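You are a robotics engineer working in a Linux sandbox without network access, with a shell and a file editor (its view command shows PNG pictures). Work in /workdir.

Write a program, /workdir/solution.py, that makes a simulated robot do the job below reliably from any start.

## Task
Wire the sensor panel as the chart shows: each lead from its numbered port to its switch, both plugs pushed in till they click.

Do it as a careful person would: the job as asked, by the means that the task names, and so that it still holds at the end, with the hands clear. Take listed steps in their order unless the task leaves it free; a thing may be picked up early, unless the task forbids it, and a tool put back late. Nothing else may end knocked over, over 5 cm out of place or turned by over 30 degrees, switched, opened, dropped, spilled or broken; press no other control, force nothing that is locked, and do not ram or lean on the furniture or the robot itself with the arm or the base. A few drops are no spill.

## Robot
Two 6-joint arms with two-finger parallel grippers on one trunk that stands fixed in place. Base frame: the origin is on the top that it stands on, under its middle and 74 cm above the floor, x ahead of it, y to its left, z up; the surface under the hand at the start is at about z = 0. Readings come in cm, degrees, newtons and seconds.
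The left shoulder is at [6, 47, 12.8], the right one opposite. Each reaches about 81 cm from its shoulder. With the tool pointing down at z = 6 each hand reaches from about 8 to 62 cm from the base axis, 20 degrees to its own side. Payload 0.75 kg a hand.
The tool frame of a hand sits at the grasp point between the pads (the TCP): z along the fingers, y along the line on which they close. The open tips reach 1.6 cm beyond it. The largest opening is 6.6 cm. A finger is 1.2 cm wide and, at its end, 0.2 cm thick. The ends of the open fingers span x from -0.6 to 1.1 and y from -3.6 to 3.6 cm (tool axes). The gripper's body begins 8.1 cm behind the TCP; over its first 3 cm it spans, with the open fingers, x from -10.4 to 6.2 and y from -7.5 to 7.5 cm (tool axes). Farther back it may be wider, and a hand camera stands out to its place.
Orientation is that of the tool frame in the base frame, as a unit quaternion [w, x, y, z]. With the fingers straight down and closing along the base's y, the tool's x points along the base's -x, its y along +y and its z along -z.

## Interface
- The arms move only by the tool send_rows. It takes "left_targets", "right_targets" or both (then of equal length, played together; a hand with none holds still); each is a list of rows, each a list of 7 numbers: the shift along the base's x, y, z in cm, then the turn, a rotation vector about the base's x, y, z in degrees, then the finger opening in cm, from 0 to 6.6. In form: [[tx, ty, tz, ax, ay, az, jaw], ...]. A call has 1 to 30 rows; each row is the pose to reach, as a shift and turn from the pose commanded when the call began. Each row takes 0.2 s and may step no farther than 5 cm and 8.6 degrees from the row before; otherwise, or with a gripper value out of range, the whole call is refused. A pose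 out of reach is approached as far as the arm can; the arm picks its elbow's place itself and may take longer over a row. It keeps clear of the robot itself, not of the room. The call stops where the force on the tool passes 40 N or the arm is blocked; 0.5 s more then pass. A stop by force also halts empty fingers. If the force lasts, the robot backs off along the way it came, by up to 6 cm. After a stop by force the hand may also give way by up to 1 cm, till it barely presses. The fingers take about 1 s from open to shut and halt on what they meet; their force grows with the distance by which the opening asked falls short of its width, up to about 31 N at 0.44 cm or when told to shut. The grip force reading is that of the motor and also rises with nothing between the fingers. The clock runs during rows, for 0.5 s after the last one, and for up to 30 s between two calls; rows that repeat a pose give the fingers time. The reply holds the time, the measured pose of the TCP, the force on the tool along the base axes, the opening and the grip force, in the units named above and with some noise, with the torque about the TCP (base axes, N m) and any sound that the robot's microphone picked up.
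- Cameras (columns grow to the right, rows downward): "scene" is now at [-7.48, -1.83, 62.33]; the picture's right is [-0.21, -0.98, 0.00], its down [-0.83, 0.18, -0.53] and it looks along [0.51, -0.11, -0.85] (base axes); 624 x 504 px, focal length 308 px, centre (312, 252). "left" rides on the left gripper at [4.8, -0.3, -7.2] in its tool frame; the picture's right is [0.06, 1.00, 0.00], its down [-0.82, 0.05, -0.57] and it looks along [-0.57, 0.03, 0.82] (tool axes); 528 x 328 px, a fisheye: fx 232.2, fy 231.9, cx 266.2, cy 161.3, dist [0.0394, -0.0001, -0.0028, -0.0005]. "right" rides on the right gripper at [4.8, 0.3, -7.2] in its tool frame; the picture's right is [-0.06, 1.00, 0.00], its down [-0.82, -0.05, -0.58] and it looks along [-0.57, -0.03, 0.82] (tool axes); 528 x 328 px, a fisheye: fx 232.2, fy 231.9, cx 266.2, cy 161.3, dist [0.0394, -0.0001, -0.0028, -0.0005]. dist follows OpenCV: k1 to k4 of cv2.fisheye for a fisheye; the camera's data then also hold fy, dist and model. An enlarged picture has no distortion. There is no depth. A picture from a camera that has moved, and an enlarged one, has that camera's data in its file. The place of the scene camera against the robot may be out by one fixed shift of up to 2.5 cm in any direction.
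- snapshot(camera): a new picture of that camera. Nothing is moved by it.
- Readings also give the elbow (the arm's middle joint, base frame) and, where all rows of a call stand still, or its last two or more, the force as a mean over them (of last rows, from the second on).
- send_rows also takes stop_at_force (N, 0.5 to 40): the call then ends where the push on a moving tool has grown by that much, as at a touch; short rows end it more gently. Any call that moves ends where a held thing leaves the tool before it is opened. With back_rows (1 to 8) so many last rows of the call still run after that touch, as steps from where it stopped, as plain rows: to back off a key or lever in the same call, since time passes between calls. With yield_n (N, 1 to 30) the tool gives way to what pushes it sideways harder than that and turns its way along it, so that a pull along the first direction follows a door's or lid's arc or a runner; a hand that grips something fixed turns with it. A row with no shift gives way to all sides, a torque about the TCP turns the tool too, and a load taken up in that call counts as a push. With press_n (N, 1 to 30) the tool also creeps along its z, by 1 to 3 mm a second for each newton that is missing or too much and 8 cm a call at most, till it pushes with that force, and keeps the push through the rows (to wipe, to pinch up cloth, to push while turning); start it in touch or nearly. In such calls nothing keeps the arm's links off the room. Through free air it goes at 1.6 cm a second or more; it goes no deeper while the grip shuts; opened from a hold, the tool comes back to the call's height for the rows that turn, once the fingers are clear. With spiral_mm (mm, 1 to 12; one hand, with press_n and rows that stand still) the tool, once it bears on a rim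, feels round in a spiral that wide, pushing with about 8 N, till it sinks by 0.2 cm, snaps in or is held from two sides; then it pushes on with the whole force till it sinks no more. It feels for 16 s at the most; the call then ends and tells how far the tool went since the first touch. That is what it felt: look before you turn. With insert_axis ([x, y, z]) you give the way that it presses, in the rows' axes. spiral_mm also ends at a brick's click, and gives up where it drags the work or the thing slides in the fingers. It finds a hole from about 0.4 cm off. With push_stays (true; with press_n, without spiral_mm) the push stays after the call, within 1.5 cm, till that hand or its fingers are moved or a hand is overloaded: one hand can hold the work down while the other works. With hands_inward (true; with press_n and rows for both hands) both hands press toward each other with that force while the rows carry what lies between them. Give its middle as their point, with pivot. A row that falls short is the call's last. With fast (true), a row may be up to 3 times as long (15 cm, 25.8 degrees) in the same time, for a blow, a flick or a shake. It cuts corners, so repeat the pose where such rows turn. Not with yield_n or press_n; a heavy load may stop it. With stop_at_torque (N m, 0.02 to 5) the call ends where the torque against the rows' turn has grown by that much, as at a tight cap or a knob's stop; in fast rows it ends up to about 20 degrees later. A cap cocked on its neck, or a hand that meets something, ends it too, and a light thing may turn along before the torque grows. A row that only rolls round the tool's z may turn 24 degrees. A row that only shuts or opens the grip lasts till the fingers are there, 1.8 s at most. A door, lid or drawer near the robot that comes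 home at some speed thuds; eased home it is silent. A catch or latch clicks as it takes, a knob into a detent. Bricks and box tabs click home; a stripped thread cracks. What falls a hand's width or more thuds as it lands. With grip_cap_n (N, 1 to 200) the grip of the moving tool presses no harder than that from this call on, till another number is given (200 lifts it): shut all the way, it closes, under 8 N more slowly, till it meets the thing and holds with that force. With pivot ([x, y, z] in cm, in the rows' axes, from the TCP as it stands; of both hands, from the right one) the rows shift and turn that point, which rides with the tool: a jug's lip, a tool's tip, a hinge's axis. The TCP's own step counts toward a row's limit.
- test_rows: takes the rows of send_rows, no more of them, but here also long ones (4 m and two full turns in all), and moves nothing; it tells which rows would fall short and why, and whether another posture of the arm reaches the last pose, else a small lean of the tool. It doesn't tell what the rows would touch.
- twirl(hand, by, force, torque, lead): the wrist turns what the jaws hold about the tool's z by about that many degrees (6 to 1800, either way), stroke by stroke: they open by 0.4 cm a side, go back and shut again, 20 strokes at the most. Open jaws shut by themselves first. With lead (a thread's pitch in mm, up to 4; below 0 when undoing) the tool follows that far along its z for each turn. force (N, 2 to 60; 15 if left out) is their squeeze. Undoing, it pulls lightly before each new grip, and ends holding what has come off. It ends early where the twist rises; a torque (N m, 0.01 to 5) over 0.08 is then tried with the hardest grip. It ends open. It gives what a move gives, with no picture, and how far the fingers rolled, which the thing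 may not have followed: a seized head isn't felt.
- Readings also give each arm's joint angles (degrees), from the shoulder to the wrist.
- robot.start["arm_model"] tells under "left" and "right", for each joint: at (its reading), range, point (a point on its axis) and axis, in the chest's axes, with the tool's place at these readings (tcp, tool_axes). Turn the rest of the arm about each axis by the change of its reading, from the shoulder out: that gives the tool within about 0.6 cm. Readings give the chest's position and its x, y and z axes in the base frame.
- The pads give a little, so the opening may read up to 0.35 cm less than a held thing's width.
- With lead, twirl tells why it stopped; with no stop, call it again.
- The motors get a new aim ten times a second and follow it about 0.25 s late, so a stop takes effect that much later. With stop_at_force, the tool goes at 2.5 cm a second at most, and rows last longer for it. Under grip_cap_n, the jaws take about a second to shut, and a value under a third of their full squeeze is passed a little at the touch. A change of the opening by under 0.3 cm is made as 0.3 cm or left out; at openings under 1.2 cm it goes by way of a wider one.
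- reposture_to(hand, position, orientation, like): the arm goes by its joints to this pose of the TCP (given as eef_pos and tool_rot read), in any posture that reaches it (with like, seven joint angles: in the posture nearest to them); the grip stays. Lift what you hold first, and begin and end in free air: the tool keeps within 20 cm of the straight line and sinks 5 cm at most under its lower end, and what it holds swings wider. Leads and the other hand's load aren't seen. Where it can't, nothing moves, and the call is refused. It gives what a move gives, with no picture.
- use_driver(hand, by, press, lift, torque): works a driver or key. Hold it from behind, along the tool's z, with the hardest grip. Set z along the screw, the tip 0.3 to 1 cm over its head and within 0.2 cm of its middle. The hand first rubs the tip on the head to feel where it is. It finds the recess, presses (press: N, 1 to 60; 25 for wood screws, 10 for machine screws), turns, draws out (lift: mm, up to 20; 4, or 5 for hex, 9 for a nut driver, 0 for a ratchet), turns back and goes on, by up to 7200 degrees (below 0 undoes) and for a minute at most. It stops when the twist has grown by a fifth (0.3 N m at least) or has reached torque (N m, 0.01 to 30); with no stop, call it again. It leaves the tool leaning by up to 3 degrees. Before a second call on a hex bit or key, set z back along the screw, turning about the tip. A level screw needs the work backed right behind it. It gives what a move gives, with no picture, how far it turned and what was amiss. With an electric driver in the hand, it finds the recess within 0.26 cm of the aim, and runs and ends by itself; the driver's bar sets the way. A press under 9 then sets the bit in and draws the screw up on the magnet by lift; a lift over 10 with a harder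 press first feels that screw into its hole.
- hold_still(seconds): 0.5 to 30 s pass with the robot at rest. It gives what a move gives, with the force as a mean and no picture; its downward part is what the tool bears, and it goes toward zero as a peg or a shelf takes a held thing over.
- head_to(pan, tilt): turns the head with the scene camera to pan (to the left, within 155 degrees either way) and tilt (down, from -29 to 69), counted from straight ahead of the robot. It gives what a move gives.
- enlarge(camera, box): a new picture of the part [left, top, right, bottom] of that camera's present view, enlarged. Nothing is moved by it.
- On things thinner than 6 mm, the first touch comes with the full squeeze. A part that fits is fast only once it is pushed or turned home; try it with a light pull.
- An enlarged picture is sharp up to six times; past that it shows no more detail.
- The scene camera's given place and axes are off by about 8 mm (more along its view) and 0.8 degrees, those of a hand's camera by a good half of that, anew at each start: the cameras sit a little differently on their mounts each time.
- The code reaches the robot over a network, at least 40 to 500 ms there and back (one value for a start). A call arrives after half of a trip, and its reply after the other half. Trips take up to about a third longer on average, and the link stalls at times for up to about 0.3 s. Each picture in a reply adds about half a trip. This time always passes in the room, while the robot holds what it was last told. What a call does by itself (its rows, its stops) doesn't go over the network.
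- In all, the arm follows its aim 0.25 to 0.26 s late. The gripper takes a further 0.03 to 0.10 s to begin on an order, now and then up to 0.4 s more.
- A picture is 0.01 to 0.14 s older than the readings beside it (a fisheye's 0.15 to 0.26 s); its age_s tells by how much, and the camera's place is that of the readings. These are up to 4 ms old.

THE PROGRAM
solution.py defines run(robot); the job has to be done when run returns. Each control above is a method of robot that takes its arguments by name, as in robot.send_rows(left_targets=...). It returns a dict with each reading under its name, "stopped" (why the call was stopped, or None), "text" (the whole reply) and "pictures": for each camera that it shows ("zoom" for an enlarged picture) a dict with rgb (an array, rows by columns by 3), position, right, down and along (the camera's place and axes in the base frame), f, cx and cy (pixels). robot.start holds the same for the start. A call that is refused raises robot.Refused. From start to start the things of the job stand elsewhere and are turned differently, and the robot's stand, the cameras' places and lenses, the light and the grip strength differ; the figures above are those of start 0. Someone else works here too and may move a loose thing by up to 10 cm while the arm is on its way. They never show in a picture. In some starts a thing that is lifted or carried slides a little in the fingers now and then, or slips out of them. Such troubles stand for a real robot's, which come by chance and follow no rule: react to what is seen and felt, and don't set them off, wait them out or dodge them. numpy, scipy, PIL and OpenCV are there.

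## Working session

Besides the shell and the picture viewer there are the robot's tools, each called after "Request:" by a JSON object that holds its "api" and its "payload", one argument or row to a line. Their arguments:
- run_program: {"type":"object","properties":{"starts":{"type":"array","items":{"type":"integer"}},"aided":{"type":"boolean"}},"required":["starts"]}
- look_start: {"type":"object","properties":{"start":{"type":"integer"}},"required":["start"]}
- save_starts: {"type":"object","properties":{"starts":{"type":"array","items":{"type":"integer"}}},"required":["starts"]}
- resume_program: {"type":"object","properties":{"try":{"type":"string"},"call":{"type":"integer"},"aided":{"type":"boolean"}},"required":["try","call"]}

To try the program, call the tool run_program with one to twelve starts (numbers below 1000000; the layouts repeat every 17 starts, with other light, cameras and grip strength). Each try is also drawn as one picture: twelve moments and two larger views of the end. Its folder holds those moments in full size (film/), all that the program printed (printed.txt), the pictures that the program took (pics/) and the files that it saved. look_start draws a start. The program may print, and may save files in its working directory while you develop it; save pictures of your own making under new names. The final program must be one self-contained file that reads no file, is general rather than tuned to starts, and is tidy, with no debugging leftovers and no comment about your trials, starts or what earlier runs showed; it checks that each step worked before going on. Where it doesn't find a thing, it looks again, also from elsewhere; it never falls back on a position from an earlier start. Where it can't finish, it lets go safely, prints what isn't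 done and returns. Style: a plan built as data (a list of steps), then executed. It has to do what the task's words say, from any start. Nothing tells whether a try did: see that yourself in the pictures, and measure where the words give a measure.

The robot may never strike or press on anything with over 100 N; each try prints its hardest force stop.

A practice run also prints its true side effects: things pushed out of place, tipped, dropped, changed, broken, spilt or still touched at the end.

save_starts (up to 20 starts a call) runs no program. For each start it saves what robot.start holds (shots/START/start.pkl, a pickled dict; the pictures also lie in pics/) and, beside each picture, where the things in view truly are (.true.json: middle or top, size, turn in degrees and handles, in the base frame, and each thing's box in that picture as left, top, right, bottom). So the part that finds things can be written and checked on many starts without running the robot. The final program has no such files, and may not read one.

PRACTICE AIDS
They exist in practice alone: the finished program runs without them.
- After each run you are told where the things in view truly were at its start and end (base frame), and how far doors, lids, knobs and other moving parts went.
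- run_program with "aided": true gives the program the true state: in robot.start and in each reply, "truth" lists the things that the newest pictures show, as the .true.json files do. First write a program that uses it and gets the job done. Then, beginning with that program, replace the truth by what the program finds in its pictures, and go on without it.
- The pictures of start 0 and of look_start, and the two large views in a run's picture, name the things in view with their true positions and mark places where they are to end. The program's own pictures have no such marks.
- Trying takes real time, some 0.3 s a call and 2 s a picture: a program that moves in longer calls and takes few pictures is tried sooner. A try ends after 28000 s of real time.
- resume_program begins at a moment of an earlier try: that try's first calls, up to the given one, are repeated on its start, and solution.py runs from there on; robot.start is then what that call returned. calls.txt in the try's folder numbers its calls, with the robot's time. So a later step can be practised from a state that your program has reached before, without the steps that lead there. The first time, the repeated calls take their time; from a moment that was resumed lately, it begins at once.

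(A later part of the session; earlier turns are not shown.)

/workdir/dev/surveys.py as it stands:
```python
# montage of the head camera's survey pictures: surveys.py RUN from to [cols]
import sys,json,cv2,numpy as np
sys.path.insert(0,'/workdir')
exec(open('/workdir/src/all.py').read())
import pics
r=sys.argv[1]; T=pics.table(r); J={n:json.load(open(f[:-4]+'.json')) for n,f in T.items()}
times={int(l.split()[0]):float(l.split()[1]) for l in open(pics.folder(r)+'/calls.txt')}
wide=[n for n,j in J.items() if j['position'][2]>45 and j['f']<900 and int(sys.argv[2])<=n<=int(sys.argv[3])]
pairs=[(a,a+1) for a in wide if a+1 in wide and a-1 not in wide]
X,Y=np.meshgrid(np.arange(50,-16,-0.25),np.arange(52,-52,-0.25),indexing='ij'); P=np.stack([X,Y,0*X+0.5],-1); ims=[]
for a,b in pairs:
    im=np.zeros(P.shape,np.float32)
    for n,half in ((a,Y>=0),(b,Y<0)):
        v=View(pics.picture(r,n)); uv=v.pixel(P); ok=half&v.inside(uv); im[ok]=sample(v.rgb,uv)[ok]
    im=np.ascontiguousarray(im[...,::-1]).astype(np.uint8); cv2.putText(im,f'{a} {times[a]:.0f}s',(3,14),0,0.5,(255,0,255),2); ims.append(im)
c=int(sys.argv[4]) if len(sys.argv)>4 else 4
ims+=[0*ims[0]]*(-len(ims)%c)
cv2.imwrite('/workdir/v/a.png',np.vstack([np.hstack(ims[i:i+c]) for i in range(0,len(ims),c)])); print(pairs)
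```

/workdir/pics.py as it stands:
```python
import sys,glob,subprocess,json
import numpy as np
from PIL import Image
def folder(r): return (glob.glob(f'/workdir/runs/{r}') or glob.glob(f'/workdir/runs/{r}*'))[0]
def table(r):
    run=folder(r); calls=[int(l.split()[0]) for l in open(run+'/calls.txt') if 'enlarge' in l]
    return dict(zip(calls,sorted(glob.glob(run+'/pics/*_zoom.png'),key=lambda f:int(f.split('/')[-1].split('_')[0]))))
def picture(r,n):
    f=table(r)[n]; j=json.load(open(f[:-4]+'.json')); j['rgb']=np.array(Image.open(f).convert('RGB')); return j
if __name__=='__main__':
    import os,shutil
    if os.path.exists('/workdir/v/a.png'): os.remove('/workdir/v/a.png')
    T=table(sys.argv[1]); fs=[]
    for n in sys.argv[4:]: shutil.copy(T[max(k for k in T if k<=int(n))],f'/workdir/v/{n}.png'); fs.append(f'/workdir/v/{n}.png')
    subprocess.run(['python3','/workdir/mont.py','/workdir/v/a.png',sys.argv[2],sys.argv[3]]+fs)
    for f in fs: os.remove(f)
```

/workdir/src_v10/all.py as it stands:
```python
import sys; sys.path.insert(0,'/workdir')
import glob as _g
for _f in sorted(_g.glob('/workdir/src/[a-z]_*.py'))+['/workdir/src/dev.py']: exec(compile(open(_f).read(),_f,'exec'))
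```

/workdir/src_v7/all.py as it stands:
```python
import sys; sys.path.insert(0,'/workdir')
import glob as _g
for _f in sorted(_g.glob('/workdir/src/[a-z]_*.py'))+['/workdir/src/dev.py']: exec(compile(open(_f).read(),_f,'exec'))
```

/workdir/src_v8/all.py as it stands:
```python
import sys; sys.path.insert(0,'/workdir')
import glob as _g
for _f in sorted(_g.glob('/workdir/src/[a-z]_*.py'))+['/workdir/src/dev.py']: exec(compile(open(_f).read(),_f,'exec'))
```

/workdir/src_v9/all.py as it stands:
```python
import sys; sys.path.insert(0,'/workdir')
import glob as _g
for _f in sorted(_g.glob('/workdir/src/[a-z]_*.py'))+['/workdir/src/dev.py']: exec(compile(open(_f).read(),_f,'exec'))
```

View /workdir/v/a.png

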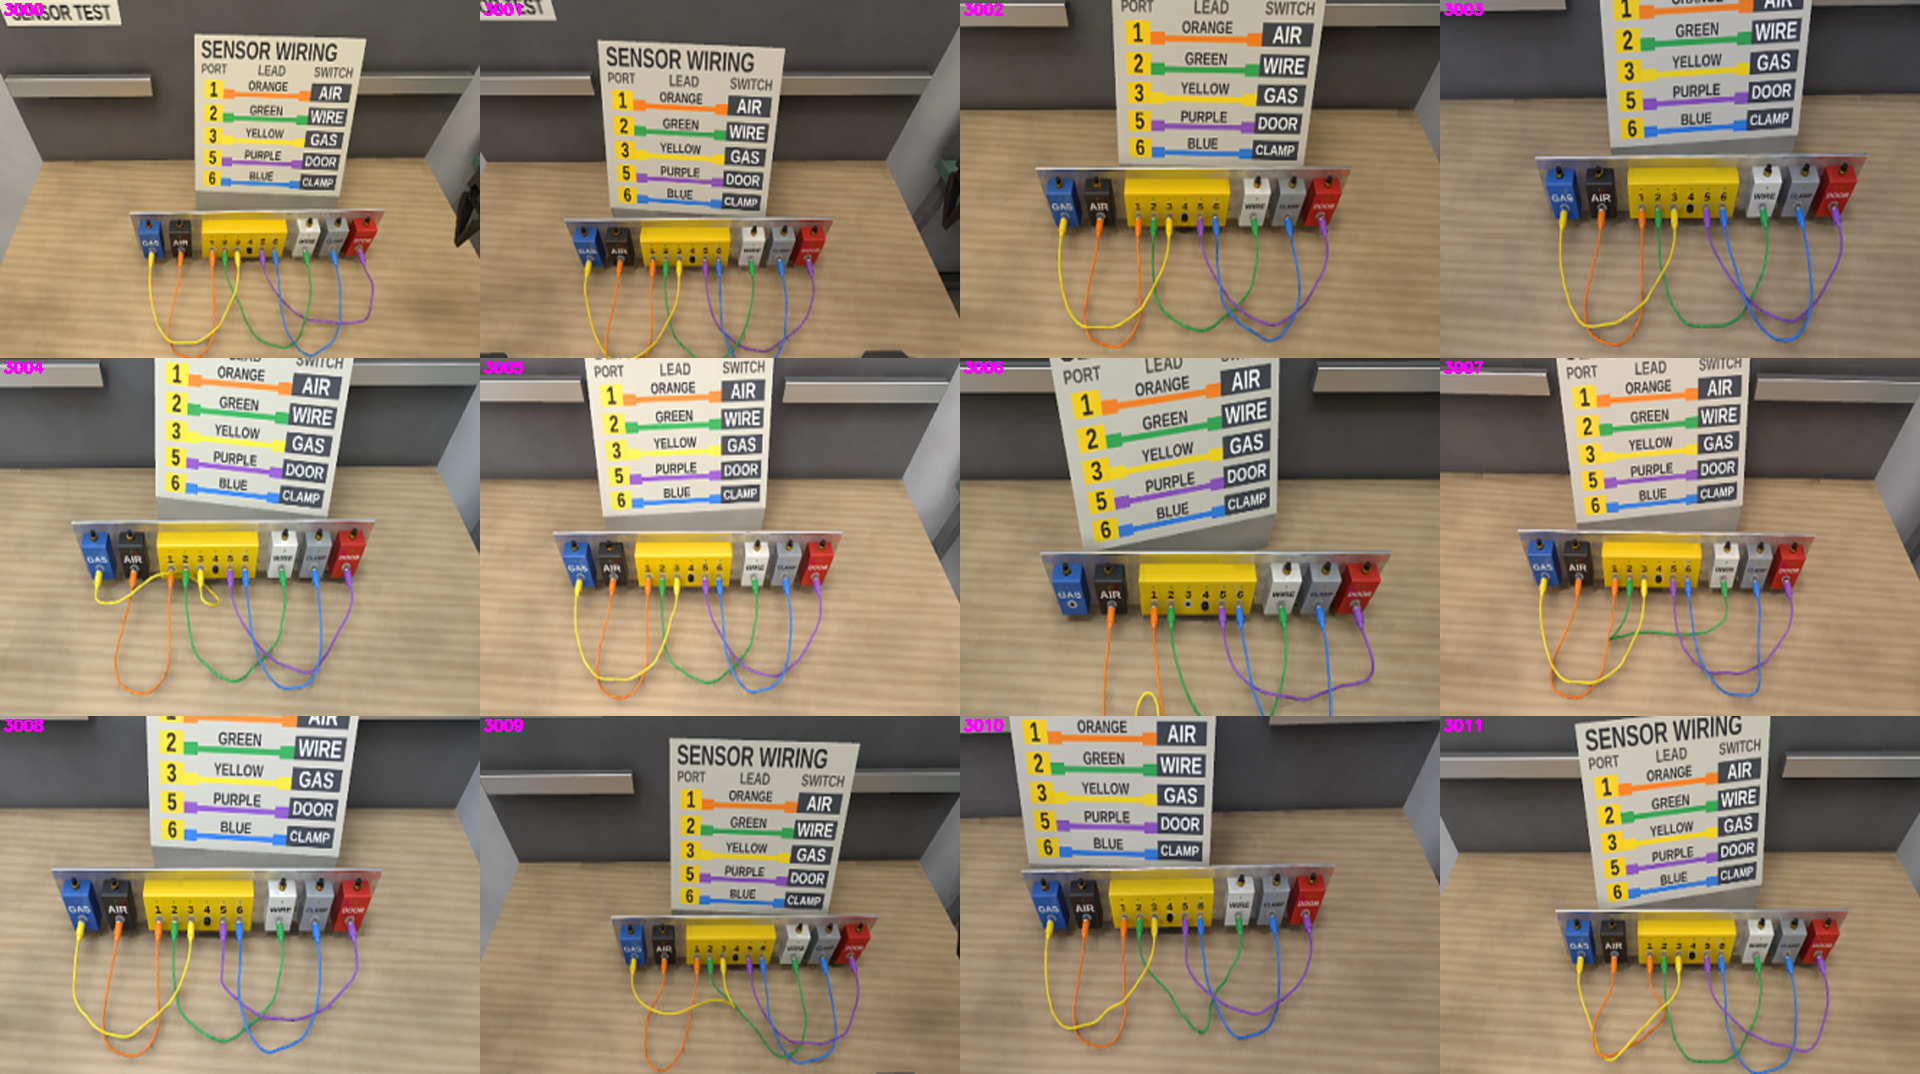

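```bash
cd /workdir && ls runs/062_start3006 | head; wc -l runs/062_start3006/calls.txt; grep -n -i "stopped\|force" runs/062_start3006/calls.txt | head -20; head -5 runs/062_start3006/calls.txt | cut -c1-300; python3 dev/surveys.py 062_start3006 0 2000 7; wc -l src/*.py
```

```text
calls.txt
film
film.png
pics
printed.txt
solution.py
1708 runs/062_start3006/calls.txt
1 3.7 s send_rows
2 3.8 s enlarge
3 6.1 s send_rows
4 6.2 s enlarge
5 8.7 s send_rows
[(31, 32), (76, 77), (116, 117), (155, 156), (159, 160), (201, 202), (232, 233), (259, 260), (279, 280), (318, 319), (322, 323), (326, 327), (369, 370), (409, 410), (414, 415), (460, 461), (490, 491), (517, 518), (544, 545), (571, 572), (600, 601), (627, 628), (656, 657), (679, 680), (702, 703), (727, 728), (754, 755), (781, 782), (810, 811), (837, 838), (866, 867), (871, 872), (916, 917), (956, 957), (961, 962), (966, 967), (987, 988), (1008, 1009), (1031, 1032), (1054, 1055), (1077, 1078), (1102, 1103), (1123, 1124), (1146, 1147), (1167, 1168), (1188, 1189), (1211, 1212), (1234, 1235), (1257, 1258), (1282, 1283), (1303, 1304), (1326, 1327), (1331, 1332), (1336, 1337), (1359, 1360), (1382, 1383), (1407, 1408), (1430, 1431), (1453, 1454), (1478, 1479), (1499, 1500), (1522, 1523), (1543, 1544), (1566, 1567), (1589, 1590), (1612, 1613), (1635, 1636), (1660, 1661), (1681, 1682), (1704, 1705)]
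   91 src/a_geom.py
    3 src/all.py
  130 src/b_arm.py
  477 src/c_vision.py
  164 src/d_hand.py
    9 src/dev.py
  213 src/e_grasp.py
  728 src/f_job.py
   22 src/hooks.py
 1837 total
```

View /workdir/v/a.png

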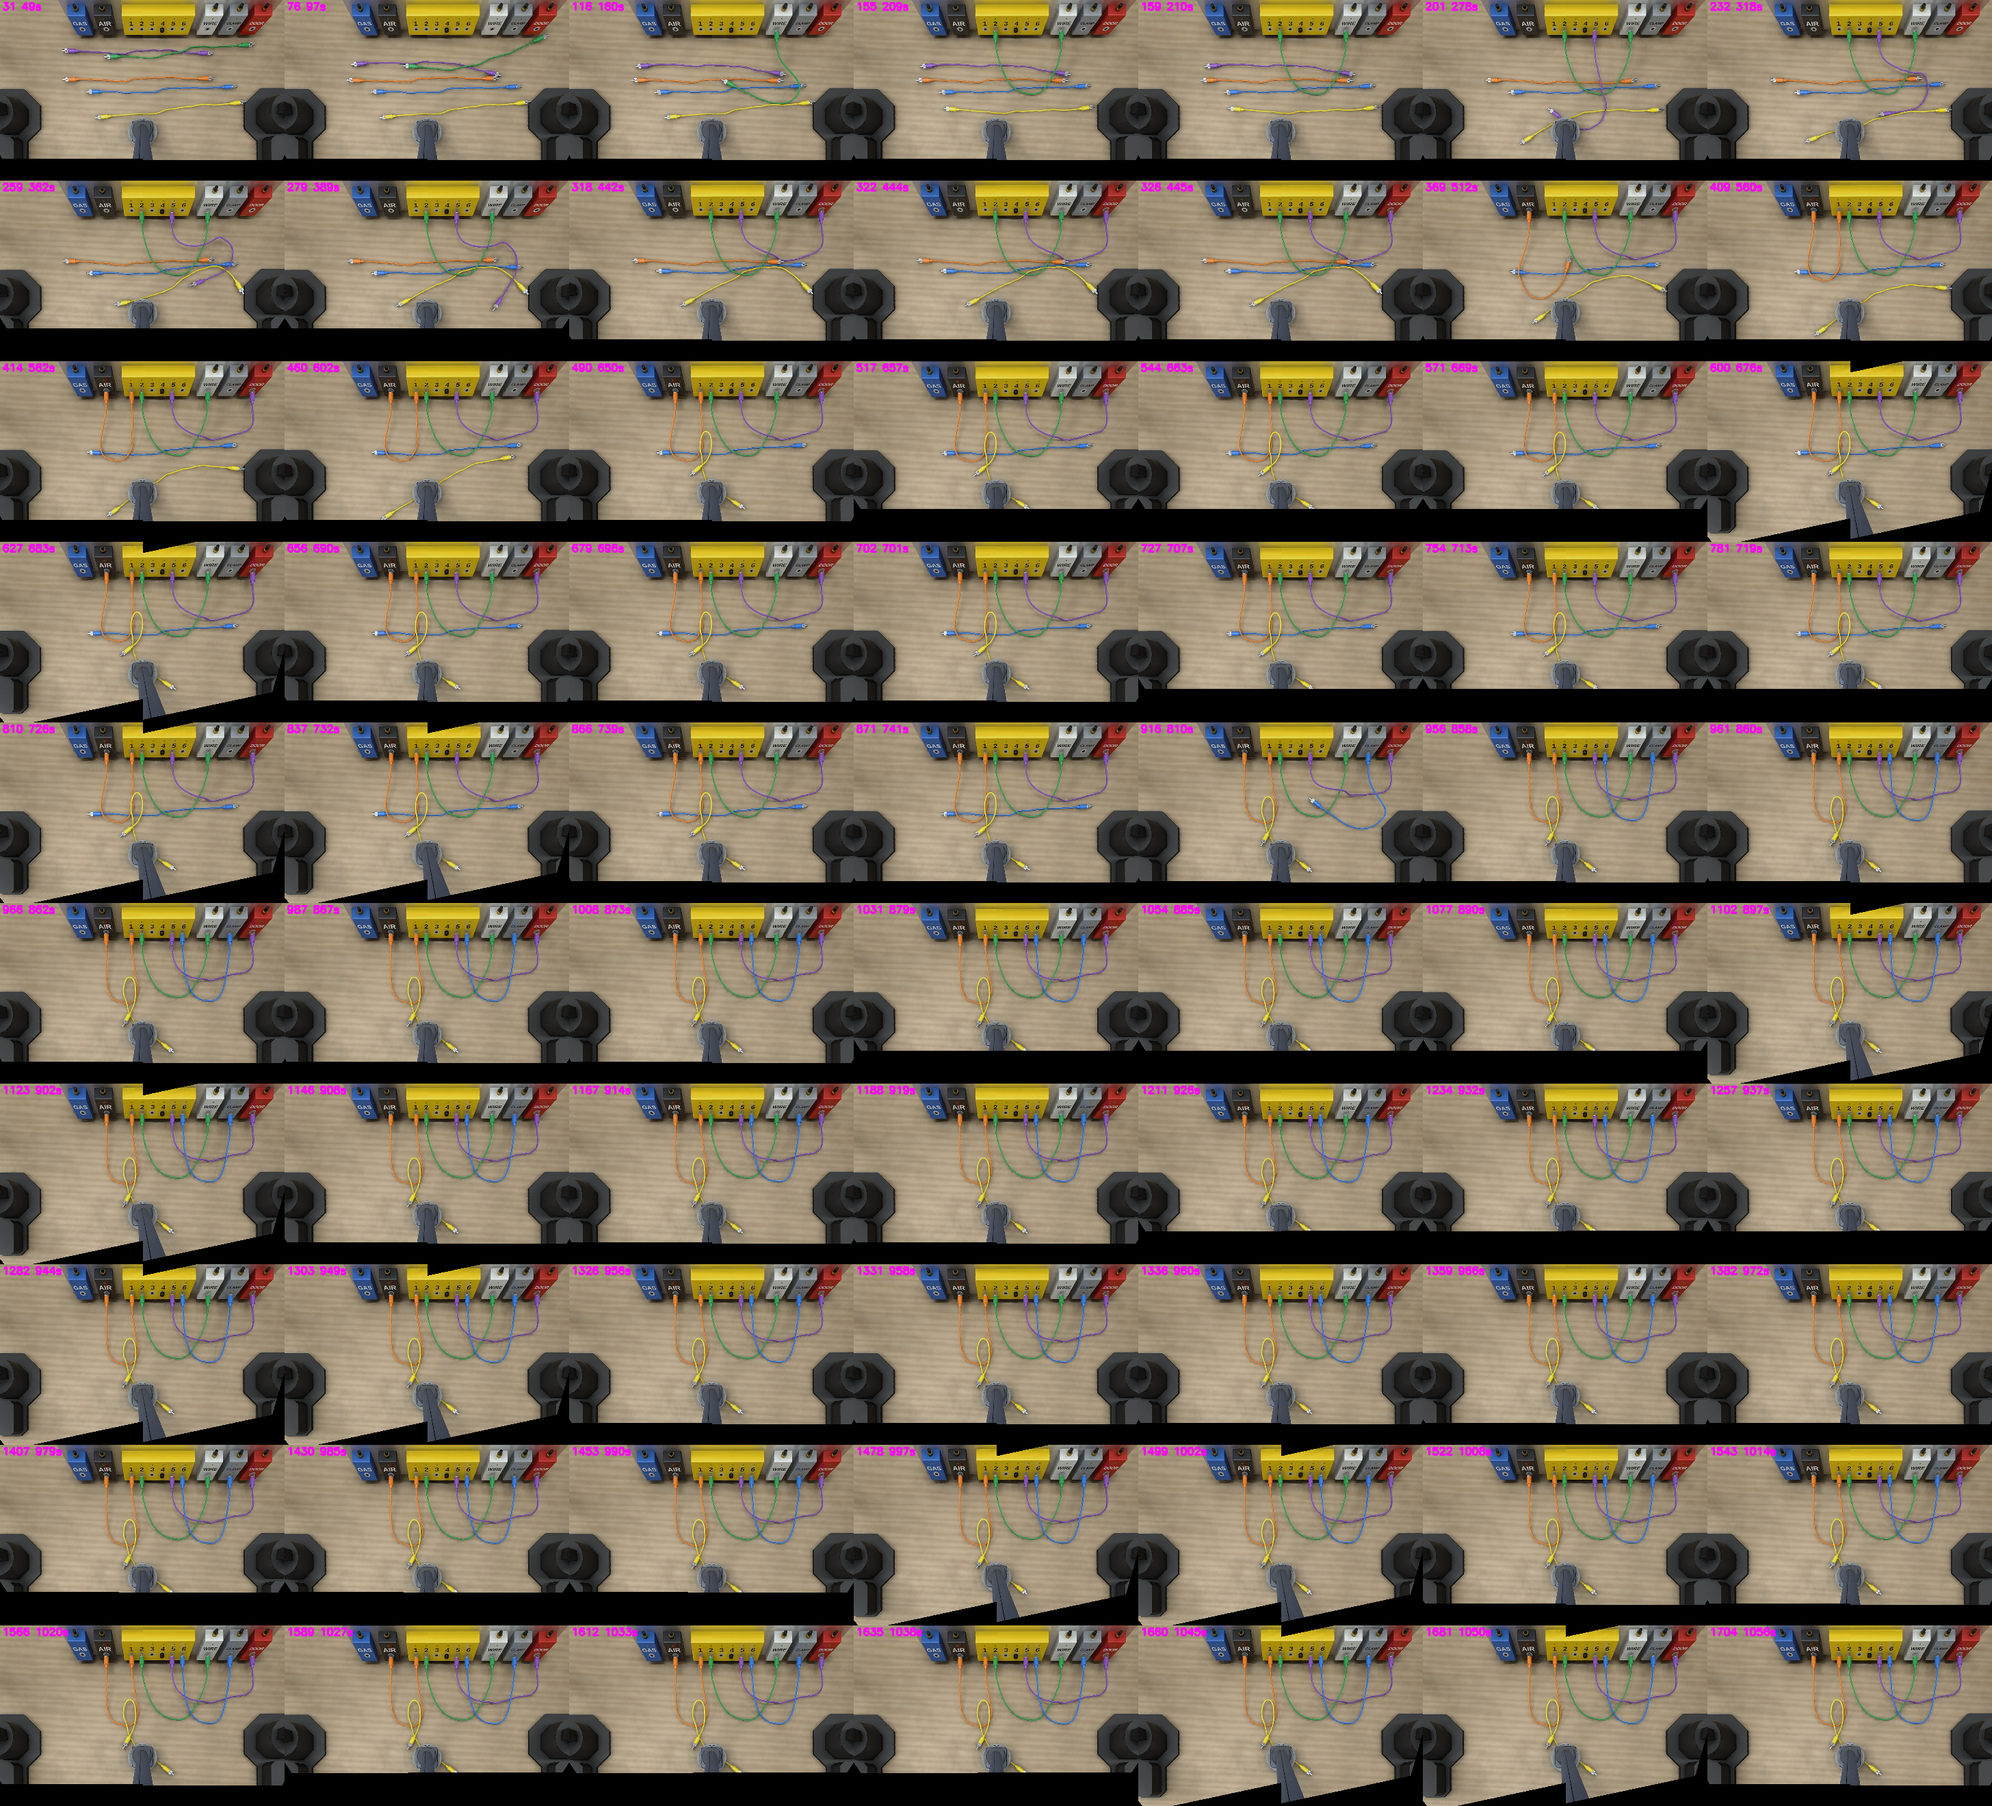

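```bash
cd /workdir && sed -n 1,400p src/f_job.py
```

```text
# ---------------------------------------------------------------- the job

class Job:
    """What is known of the bench, and the actions that the plan is made of."""

    def __init__(self, robot):
        self.robot = robot
        self.hands = [Hand(robot, side) for side in SHOULDERS]
        self.scene = self.panel = None
        self.gaze = self.first_gaze = None
        self.scene_shift, self.scene_gains = np.zeros(3), View(robot.start["pictures"]["scene"]).gains()
        self.wiring, self.loose, self.cords, self.first_outs = {}, {}, {}, {}
        self.lead, self.turns, self.tugs = None, Counter(), Counter()
        self.tried, self.laid, self.unseated = [], [], set()

    # ------------------------------------------------------------ moving about

    def way(self, hand, p, R):
        return route(hand.side, hand.joints, inverse(hand.side, p, R), self.panel)

    def travel(self, hand, p, R, jaw=None):
        hand.follow(self.way(hand, p, R), jaw)

    def can_reach(self, grasp):
        """Whether the arm gets over a plug and down to it without meeting the robot's body."""
        hand, (p, R) = grasp.hand, grasp.pose(grasp.plug)
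        down = [inverse(hand.side, place, R)
                for place in (lifted(self.panel, p, p[2] + 6.3), approach(self.panel, p, R, 2.8), p)]
        try:
            return hand.can_follow(self.way(hand, lifted(self.panel, p, TRAVEL_HEIGHT), R) + down)
        except (Trouble, self.robot.Refused):
            return False

    def rise(self, hand):
        if hand.p[2] < TRAVEL_HEIGHT - 2:
            hand.glide(lifted(self.panel, hand.p, TRAVEL_HEIGHT), hand.R, 2)

    def climb(self, hand):
        """Go as high as the arm easily can, so that other leads slip off before the hand goes sideways."""
        self.rise(hand)
        for height in (26, 19):
            up = np.array([min(hand.p[0], 24), hand.p[1], height])
            q = inverse(hand.side, up, hand.R)
            if hand.p[2] < height - 2 and leeway(q) > 0 and hand.can_follow([q]):
                hand.glide(up, hand.R, 2)

    def advance(self, hand):
        """Swing a hand forward from beside the mast if it can, so that it may turn without swinging a lead off the bench."""
        shoulder = SHOULDERS[hand.side]
        if hand.p[0] < AHEAD - 4:
            swing = about(2, np.sign(shoulder[1]) * np.degrees((AHEAD - hand.p[0]) / length((hand.p - shoulder)[:2])))
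            try:
                path = self.way(hand, shoulder + swing @ (hand.p - shoulder), swing @ hand.R)
            except Trouble:
                return
            note("   advance", hand.p)
            hand.sweep(path)

    def sidestep(self, hand):
        """Get a hand away from a part of the robot's body that keeps it from rising."""
        def free(*places):
            return hand.can_follow([inverse(hand.side, p, hand.R) for p in places])

        if not free(hand.p + 3 * UP):
            for p in sorted(hand.p + 4 * level(np.arange(0, 360, 45)) + UP, key=length, reverse=True):
                if self.panel.clearance(gripper_points(p, hand.R, hand.jaw)) > 0.5 and free(p, p + 3 * UP):
                    return hand.glide(p, hand.R)

    def park(self):
        """Both hands open and out at the sides, where they hide nothing."""
        for hand in sorted(self.hands, key=lambda hand: hand.p[2]):
            home = np.array([24 if self.panel else 30, np.sign(SHOULDERS[hand.side][1]) * 49, 27])
            if hand.flipped:
                self.rise(hand)
                hand.unflip(home, tool(0, 0))
            if length(hand.p - home) > 4 or hand.width < WIDE - 0.5:
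                self.rise(hand)
                self.travel(hand, home, tool(0, 0), WIDE)

    def set_down(self, hand):
        """Lower what is in the hand to the top, clear of the panel, and draw the fingers out along their own line."""
        def spot(height):
            return np.r_[hand.p[:2], height] - np.clip(13 - self.panel.gap(hand.p), 0, None) * self.panel.normal

        hand.relax()
        if hand.p[2] > 3:
            upright = hand.R[2, 2] < -0.7 and pose_cost(self.panel, hand.side, spot(2.6), hand.R, 2.6) < np.inf
            if upright or hand.p[2] < TRAVEL_HEIGHT + 3:
                hand.glide(spot(hand.p[2]), hand.R)
            else:
                self.advance(hand)
                self.travel(hand, spot(TRAVEL_HEIGHT), tool(heading_of(spot(0) - SHOULDERS[hand.side]), LEAN / 2))
            hand.glide(np.r_[hand.p[:2], 2.6], hand.R)
            hand.set_jaw(2.6)
            out = hand.p - 7 * hand.R[:, 2]
            if self.panel.clearance(gripper_points(out, hand.R, hand.jaw)) > 0.5:
                hand.glide(out, hand.R)

    def let_go(self, attempt):
        """After trouble: set down what is in the hand, or at last just open it, and get clear."""
        for hand in self.hands if self.panel else ():
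            if attempt:
                self.sidestep(hand)
            if hand.jaw < 1 and hand.width > 0.25 and attempt < 2:
                self.set_down(hand)
            if hand.jaw < 1:
                hand.set_jaw(2.6)
            if attempt < 2:
                self.climb(hand)
        self.park()

    # ------------------------------------------------------------ looking

    def zoom(self, low, high):
        """An enlarged picture from the head of a box in the room."""
        uv = self.scene.pixel(box_corners(low, high) - self.scene_shift)
        box = np.clip([uv.min(0), uv.max(0)], 0, self.scene.size).ravel()
        reply = self.robot.enlarge(camera="scene", box=[int(b) for b in box])
        return View(reply["pictures"]["zoom"], self.scene_shift, self.scene_gains)

    def turn_head(self, gaze):
        """Look at the bench in one of a few ways."""
        if gaze != self.gaze:
            pan, tilt = [(0, 56), (0, 49), (12, 58), (-12, 58), (0, 63)][gaze % 5]
            self.robot.head_to(pan=pan, tilt=tilt)
            self.scene = View(self.robot.snapshot(camera="scene")["pictures"]["scene"], gains=self.scene_gains)
            self.gaze = gaze

    def calibrate(self, attempt):
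        """Find where each hand's camera really sits, by the open fingers in its picture with the bare top behind them."""
        for hand in self.hands:
            shifts, side = [], np.sign(SHOULDERS[hand.side][1])
            for x, y, heading in ((20, 24, 0), (22, 30, -35), (22, 35, 0)):
                self.travel(hand, np.array([x, side * y, TRAVEL_HEIGHT + attempt]),
                            tool(side * (heading - 5 * attempt), 0), WIDE)
                shift, score = hand.find_fingers()
                if score > 0.45 - 0.03 * attempt:
                    shifts.append(shift)
            agreeing = [shift for shift in shifts if sum(length(shift - other) < 0.25 for other in shifts) > 1]
            if not agreeing:
                raise Trouble(f"the {hand.side} fingers can't be made out")
            hand.camera_shift = np.median(agreeing, 0)
            self.park()
        return True

    def read_panel(self, attempt):
        """Find the sockets, and read from the chart which two belong to each lead."""
        self.first_gaze = attempt
        self.turn_head(attempt)
        yellow = cv2.morphologyEx(self.scene.mask("yellow").astype(np.uint8), cv2.MORPH_OPEN, np.ones((3, 3)))
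        count, _, sizes, centres = cv2.connectedComponentsWithStats(yellow)
        if count < 2:
            raise Trouble("the panel's hub isn't in view")
        hub = self.scene.hit(centres[1 + np.argmax(sizes[1:, cv2.CC_STAT_AREA])], 7 * UP)
        found, normal = find_sockets([self.zoom(hub + [-8, a, -4], hub + [6, b, 5]) for a, b in ((-4, 30), (-36, 2))], hub)
        labels = [socket_label(view, centre, normal) for centre, view in found]
        rows = read_chart(self.zoom(hub + [10, -30, -7], hub + [22, 30, 29]), hub + [18, 0, 12])
        if len(rows) != sum(not port for port, _ in labels) and attempt < 5:
            raise Trouble("the chart's rows and the panel's switches differ in number")
        colours, ports, switches = zip(*rows)
        ports = match_labels(ports, {k: form for k, (port, form) in enumerate(labels) if port})
        switches = match_labels(switches, {k: form for k, (port, form) in enumerate(labels) if not port})
        self.wiring = {colour: (switch, port) for colour, port, switch in zip(colours, ports, switches)}
        self.panel, self.lead = Panel(np.array([centre for centre, _ in found]), normal, labels), colours[0]
        note("wiring", self.wiring, self.panel.sockets[0], heading_of(normal))
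        return True

    def measure_panel(self, attempt):
        """Correct the head camera's place by what the hands' cameras see of the panel."""
        sockets, normal, shifts = self.panel.sockets, self.panel.normal, {}
        ports = sockets[[port for port, _ in self.panel.labels]]
        for hand in self.hands:
            between = sorted((ports[1:] + ports[:-1]) / 2, key=lambda p: abs(p[1] - 0.12 * SHOULDERS[hand.side][1]))
            middle, R = between[attempt % len(between)], tool(heading_of(normal), LEAN)
            self.travel(hand, lifted(self.panel, middle - 12 * normal, TRAVEL_HEIGHT + 2), R)
            hand.glide(hand.p - 4 * UP, R)
            view = hand.look(middle + box_corners([0, -11, -2], [0, 11, 2]))
            offsets = [centre - sockets[k]
                       for centre, _, k in sockets_in(view, middle, normal, self.panel.labels) if k is not None]
            if offsets and length(np.median(offsets, 0)) < 7:
                shifts[hand] = np.median(offsets, 0)
            self.park()
        if len(shifts) < (2 if attempt < 4 else 1):
            raise Trouble("the hands don't see the hub's ports")
        shift = np.mean(list(shifts.values()), 0) * [1, 1, 0]
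        note("scene shift", shift, list(shifts.values()))
        self.scene_shift, self.panel.sockets = self.scene_shift + shift, sockets + shift
        for hand, own in shifts.items():
            hand.panel_shift = own - shift
        return True

    def survey(self, attempt=0):
        """Find all loose plugs and where the leads lie, and see that the plugged ones are still in."""
        self.park()
        self.turn_head(self.first_gaze + attempt)
        panel = self.panel
        front = panel.sockets[:, 0].max()
        views = [self.zoom([-7, a, 0], [front + 4, b, 6]) for a, b in ((-5, 54), (-54, 5))]
        self.check_seating(measure=not attempt)
        seated = np.reshape([panel.seated(socket).at(GRIP) for socket in panel.plugged], (-1, 3))
        for colour in self.wiring:
            found, points = [], []
            for view in views:
                taken = view.hit(view.pixel(seated), RADIUS * UP)

                def on_top(p):
                    off_mast = np.hypot(np.maximum(p[:, 0], 0), p[:, 1]) > 4.8
                    return off_mast & (panel.gap(p) > -9) & ~panel.hides(view.position, p)

                found += lying_plugs(view, colour, lambda p: on_top(p) & (cdist(p, taken).min(1, initial=9) > 1.7))
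                points.append(cord_points(view, colour, on_top))
            self.cords[colour] = np.unique(np.vstack(points), axis=0)
            ends = []
            for plug in sorted(found, key=lambda plug: -plug.score):
                if plug.score > 0.7 and all(length(plug.at(GRIP) - end.at(GRIP)) > 2 for end in ends):
                    ends.append(plug)
            self.loose[colour] = ends[:sum(k not in panel.plugged for k in self.wiring[colour])]
        note("survey", {c[0]: [(*np.round(p.at(GRIP)[:2]).astype(int).tolist(), round(heading_of(p.axis)), round(p.score, 2)) for p in e] for c, e in self.loose.items() if e})
        return True

    def check_seating(self, measure):
        """Look closely whether a plug has come out, or stands out farther than the others or than it did at first."""
        panel, view, outs = self.panel, None, {}
        for socket, colour in sorted(panel.plugged.items()):
            home = panel.seated(socket)
            if view is None or not view.inside(view.pixel(home.at(np.array([-4, 1.5]))), 30).all():
                view = self.zoom(home.origin - [6, 17, 1], home.origin + [4, 2.5, 1])
            if vacant(view, colour, home):
                print(f"The {panel.plugged.pop(socket)} plug has come out of its socket.")
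                self.unseated.discard(socket)
            elif measure:
                seen = fit_plug(view, colour, home)
                out = (home.origin - view.hit(view.pixel(seen.origin), home.origin)) @ home.axis
                outs[socket] = out if seen.score > 0.4 else TIP
        if measure:
            changes = {socket: out - self.first_outs.setdefault(socket, out) for socket, out in outs.items()}
            usual, drift = np.median([0, *outs.values()]), np.median([0, *changes.values()])
            self.unseated = {socket for socket, out in outs.items()
                             if out - usual > (0.08 if changes[socket] - drift > 0.12 else 0.2)}
            note("  seat", " ".join(f"{k}:{outs[k]:.2f}({changes[k]:.2f})" for k in outs), self.unseated)

    def ends(self, colour, socket):
        """The end of a lead that goes into this socket, and its other end; a hidden one has no score."""
        panel, cord = self.panel, self.cords[colour]
        other = sum(self.wiring[colour]) - socket
        ends = list(self.loose[colour])
        if other in panel.plugged:
            ends.append(panel.seated(other))
        if not ends or not len(cord):
            raise Trouble(f"no {colour} plug is in view")
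        if len(ends) == 1:
            arc = np.nan_to_num(trace(cord, ends[0].at(GRIP)), posinf=0)
            last, before = (cord[np.argsort(np.abs(arc - arc.max() + k))[:8]].mean(0) for k in (0, 3))
            ends.insert(0, lying(last, heading_of(last - before)))
        if other not in panel.plugged:
            ends.sort(key=lambda end: end.origin[1] * (socket - other))
        return ends

    def other_leads(self, colour, fixed=False):
        """Points of the other leads, or only of those that are plugged in."""
        others = set(self.panel.plugged.values() if fixed else self.cords) - {colour}
        return np.vstack([np.zeros((0, 2))] + [self.cords[other] for other in others])

    def failures(self, grasp):
        """What speaks against a grasp because the same hand has just tried about there in vain."""
        return 6 * sum(hand is grasp.hand and length(place - grasp.plug.at(GRIP)) < 3 for hand, place in self.tried)

    def look_at_held(self, hand, colour, held, also=()):
        """The held plug's pose in the hand, and the view that shows it."""
        if hand.width < 1:
            raise Trouble(f"the {colour} plug has slipped out")
        guess = hand.in_room(held)
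        view = hand.look([guess.at(-3.6), guess.at(TIP + 0.3), *also])
        held = hand.in_hand(fit_plug(view, colour, guess, held=True))
        note("   held", held.origin, held.axis, round(held.score, 2), "w", hand.width)
        return held, view

    # ------------------------------------------------------------ handling

    def hover(self, grasp):
        """Bring the open hand over a plug; gives the view from there."""
        hand, plug = grasp.hand, grasp.plug
        p, R = grasp.pose(plug)
        self.tried.append((hand, plug.at(GRIP)))
        self.travel(hand, lifted(self.panel, p, max(TRAVEL_HEIGHT, p[2] + 7)), R, WIDE)
        hand.glide(lifted(self.panel, p, p[2] + 6.3), R)
        hand.learn_sag()
        return hand.look(plug.at(GRIP) + box_corners([-4.5, -4.5, 0], [4.5, 4.5, 0]))

    def find_plug(self, hand, view, colour, plug):
        """A plug seen from over it; one in a socket is also sought by its edges alone, as the box may have its colour."""
        found = lying_plugs(view, colour, lambda points: np.linalg.norm(points - plug.at(GRIP), axis=1) < 4.5, plug.origin[2])
        fits = [fit_plug(view, colour, best) for best in found[:1] if best.score > 0.5]
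        for s, aside in product((0, -0.7), np.arange(-1.2, 1.3, 0.4)) if plug.origin[2] > 3 else ():
            fit = fit_plug(view, colour, Plug(plug.at(s) + hand.panel_shift + aside * self.panel.left, plug.axis))
            fits += [fit] * (fit.score > 0.55)
        if not fits:
            raise Trouble(f"the {colour} plug isn't where it was")
        return max(fits, key=lambda fit: fit.score)

    def pick(self, colour, grasp, wary=False):
        """Lift a plug from the top or out of a socket; gives its pose in the hand. If wary, a crossed one is left."""
        def possible(other):
            p, R = other.pose(seen)
            q = inverse(hand.side, p, R)
            return leeway(q) > 0 and grasp_room(panel, p - shift, R, other.opening()) > 0.3 and hand.can_follow([q])

        def check_uncrossed():
            if wary and crossed(view, colour, seen, -BODY - CONE):
                self.tried += [(other, plug.at(GRIP)) for other in self.hands]
                raise Trouble(f"another lead lies across the {colour} plug")

        hand, plug, panel = grasp.hand, grasp.plug, self.panel
        note("pick", colour, hand.side, grasp.skew, grasp.lean, grasp.roll, round(grasp.cost, 1), "gap", round(panel.gap(plug.at(GRIP)), 1))
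        view = self.hover(grasp)
        seen = self.find_plug(hand, view, colour, plug)
        shift = (seen.at(GRIP) - plug.at(GRIP)) * [1, 1, 0]
        note("   seen", seen.origin, round(heading_of(seen.axis)), round(pitch_of(seen.axis)), 1.0, round(seen.score, 2), "shift", shift)
        if length(shift) > 4 or level(heading_of(seen.axis)) @ plug.axis < 0.9:
            raise Trouble(f"the {colour} plug has moved")
        check_uncrossed()
        if not possible(grasp):
            alike = (other for other in grasps(panel, hand, seen, shift) if abs(other.skew - grasp.skew) < 35)
            grasp = next(filter(possible, islice(alike, 10)), None)
            if grasp is None:
                raise Trouble(f"the {colour} plug is out of reach")
            note("   regrasp", grasp.skew, grasp.lean, grasp.roll)
        p, R = grasp.pose(seen)
        hand.prepare(p, R, p - approach(panel, p, R, 1))
        hand.place(approach(panel, p - shift, R, 2.8) + shift, R, max(grasp.opening(), 4.0), share=1)
        view = hand.look([seen.at(s) + side * across(seen.axis)[0] for s in (-4.5, 2.5) for side in (-2, 2)])
        seen = fit_plug(view, colour, seen)
        note("   seen", seen.origin, round(heading_of(seen.axis)), round(pitch_of(seen.axis)), round(seen.score, 2))
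        if seen.score < 0.3:
            raise Trouble(f"the {colour} plug isn't where it was")
        check_uncrossed()
        along, opening = best_hold(view, colour, seen, grasp)
        p, R = grasp.pose(seen, along)
        hand.place(approach(panel, p, R, 1.8), R, opening)
        for deeper in (0, 0.6):
            hand.glide(p - deeper * UP, R, 0.5)
            note("   down", hand.p - p, "z", hand.p[2])
            hand.set_jaw(0)
            note("   shut", hand.width, hand.p - p)
            if 1 < hand.width < 1.45:
                break
            empty = hand.width < 0.2
            hand.set_jaw(min(max(opening, hand.width + 1.2), WIDE))
            if deeper or not empty:
                raise Trouble(f"the fingers didn't close on the {colour} plug alone")
        drawn_out = np.r_[hand.p[:2], max(hand.p[2], p[2] + 0.4)] - 3.5 * level(heading_of(seen.axis))
        tip_caught = covered(view, colour, seen, 0, TIP + 2) > 0.25 > covered(view, colour, seen, -6, -BODY)
        if tip_caught and pose_cost(panel, hand.side, drawn_out, hand.R, 2.0, shift) < np.inf:
            note("   draw out")
            hand.glide(drawn_out, hand.R, 1)
        if panel.gap(hand.p) < 7:
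            hand.glide(lifted(panel, hand.p, max(hand.p[2], 2.6)), hand.R, 1)
        self.rise(hand)
        hand.learn_sag()
        held, view = self.look_at_held(hand, colour, usual_hold(grasp, along))
        if held.score < 0.4:
            held = usual_hold(grasp, along)
        if crossed(view, colour, hand.in_room(held), -BODY if held.score else -BODY - CONE):
            raise Trouble(f"another lead came up with the {colour} plug")
        self.tried, self.tugs[colour] = [], 0
        return held

    def lift_out(self, hand, p, R):
        """Lift the whole lead clear of the others, then lay it over them on the way down to a pose."""
        shoulder = SHOULDERS[hand.side]
        self.climb(hand)
        self.advance(hand)
        spot = np.array([max(18, self.panel.sockets[:, 0].mean() - 18), p[1] - 30 * np.sign(shoulder[1]), 0])
        span = spot - shoulder * [1, 1, 0]
        top = shoulder * [1, 1, 0] + np.clip(length(span), 38, 57) * unit(span) + HANG_HEIGHT * UP
        turned = tool(heading_of(span), 86)
        hand.sweep(self.way(hand, top, turned))
        spin = turn_vector(R @ turned.T)
        hand.sweep([inverse(hand.side, top + (p - top) * [np.sin(a), np.sin(a), 1 - np.cos(a)],
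                            turn(spin * a * 2 / np.pi) @ turned)
                    for a in np.linspace(0, np.pi / 2, 21)[1:]])

    def lay_down(self, hand, colour, held, near, far_end, taker):
        """Lay the held plug on a free spot near a given pose, where the taker can grasp it squarely."""
        self.advance(hand)
        panel, litter, spots = self.panel, self.other_leads(colour), []
        for gap, y, heading in product(range(11, 28, 2), range(-39, 40, 3), range(-135, 136, 15)):
            middle = np.array([panel.sockets[:, 0].mean() - gap, y, RADIUS])
            span = (middle - far_end.at(-4)) * [1, 1, 0]
            if length(span) < LEAD_SPAN - 3 and middle[0] > 11:
                bend, twist = wrap(heading - heading_of(span)), wrap(heading - heading_of(near.axis))
                cost = length(middle - near.at(GRIP)) / 8 + (twist / 90) ** 2 + (bend / 90) ** 2
                spots.append((cost + 3 * sum(length(middle - place) < 7 for place in self.laid), middle, heading))

        def work_out(middle, heading):
            spot = lying(middle, heading)
            pose = pose_for(held, spot)
            roll = abs(inverse(hand.side, *pose)[5] - hand.joints[5])  # A long one would wind the cord round the hand.
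            cost = pose_cost(panel, hand.side, *pose, 3.0) + max(roll - 160, 0) / 5
            if cost < np.inf:
```

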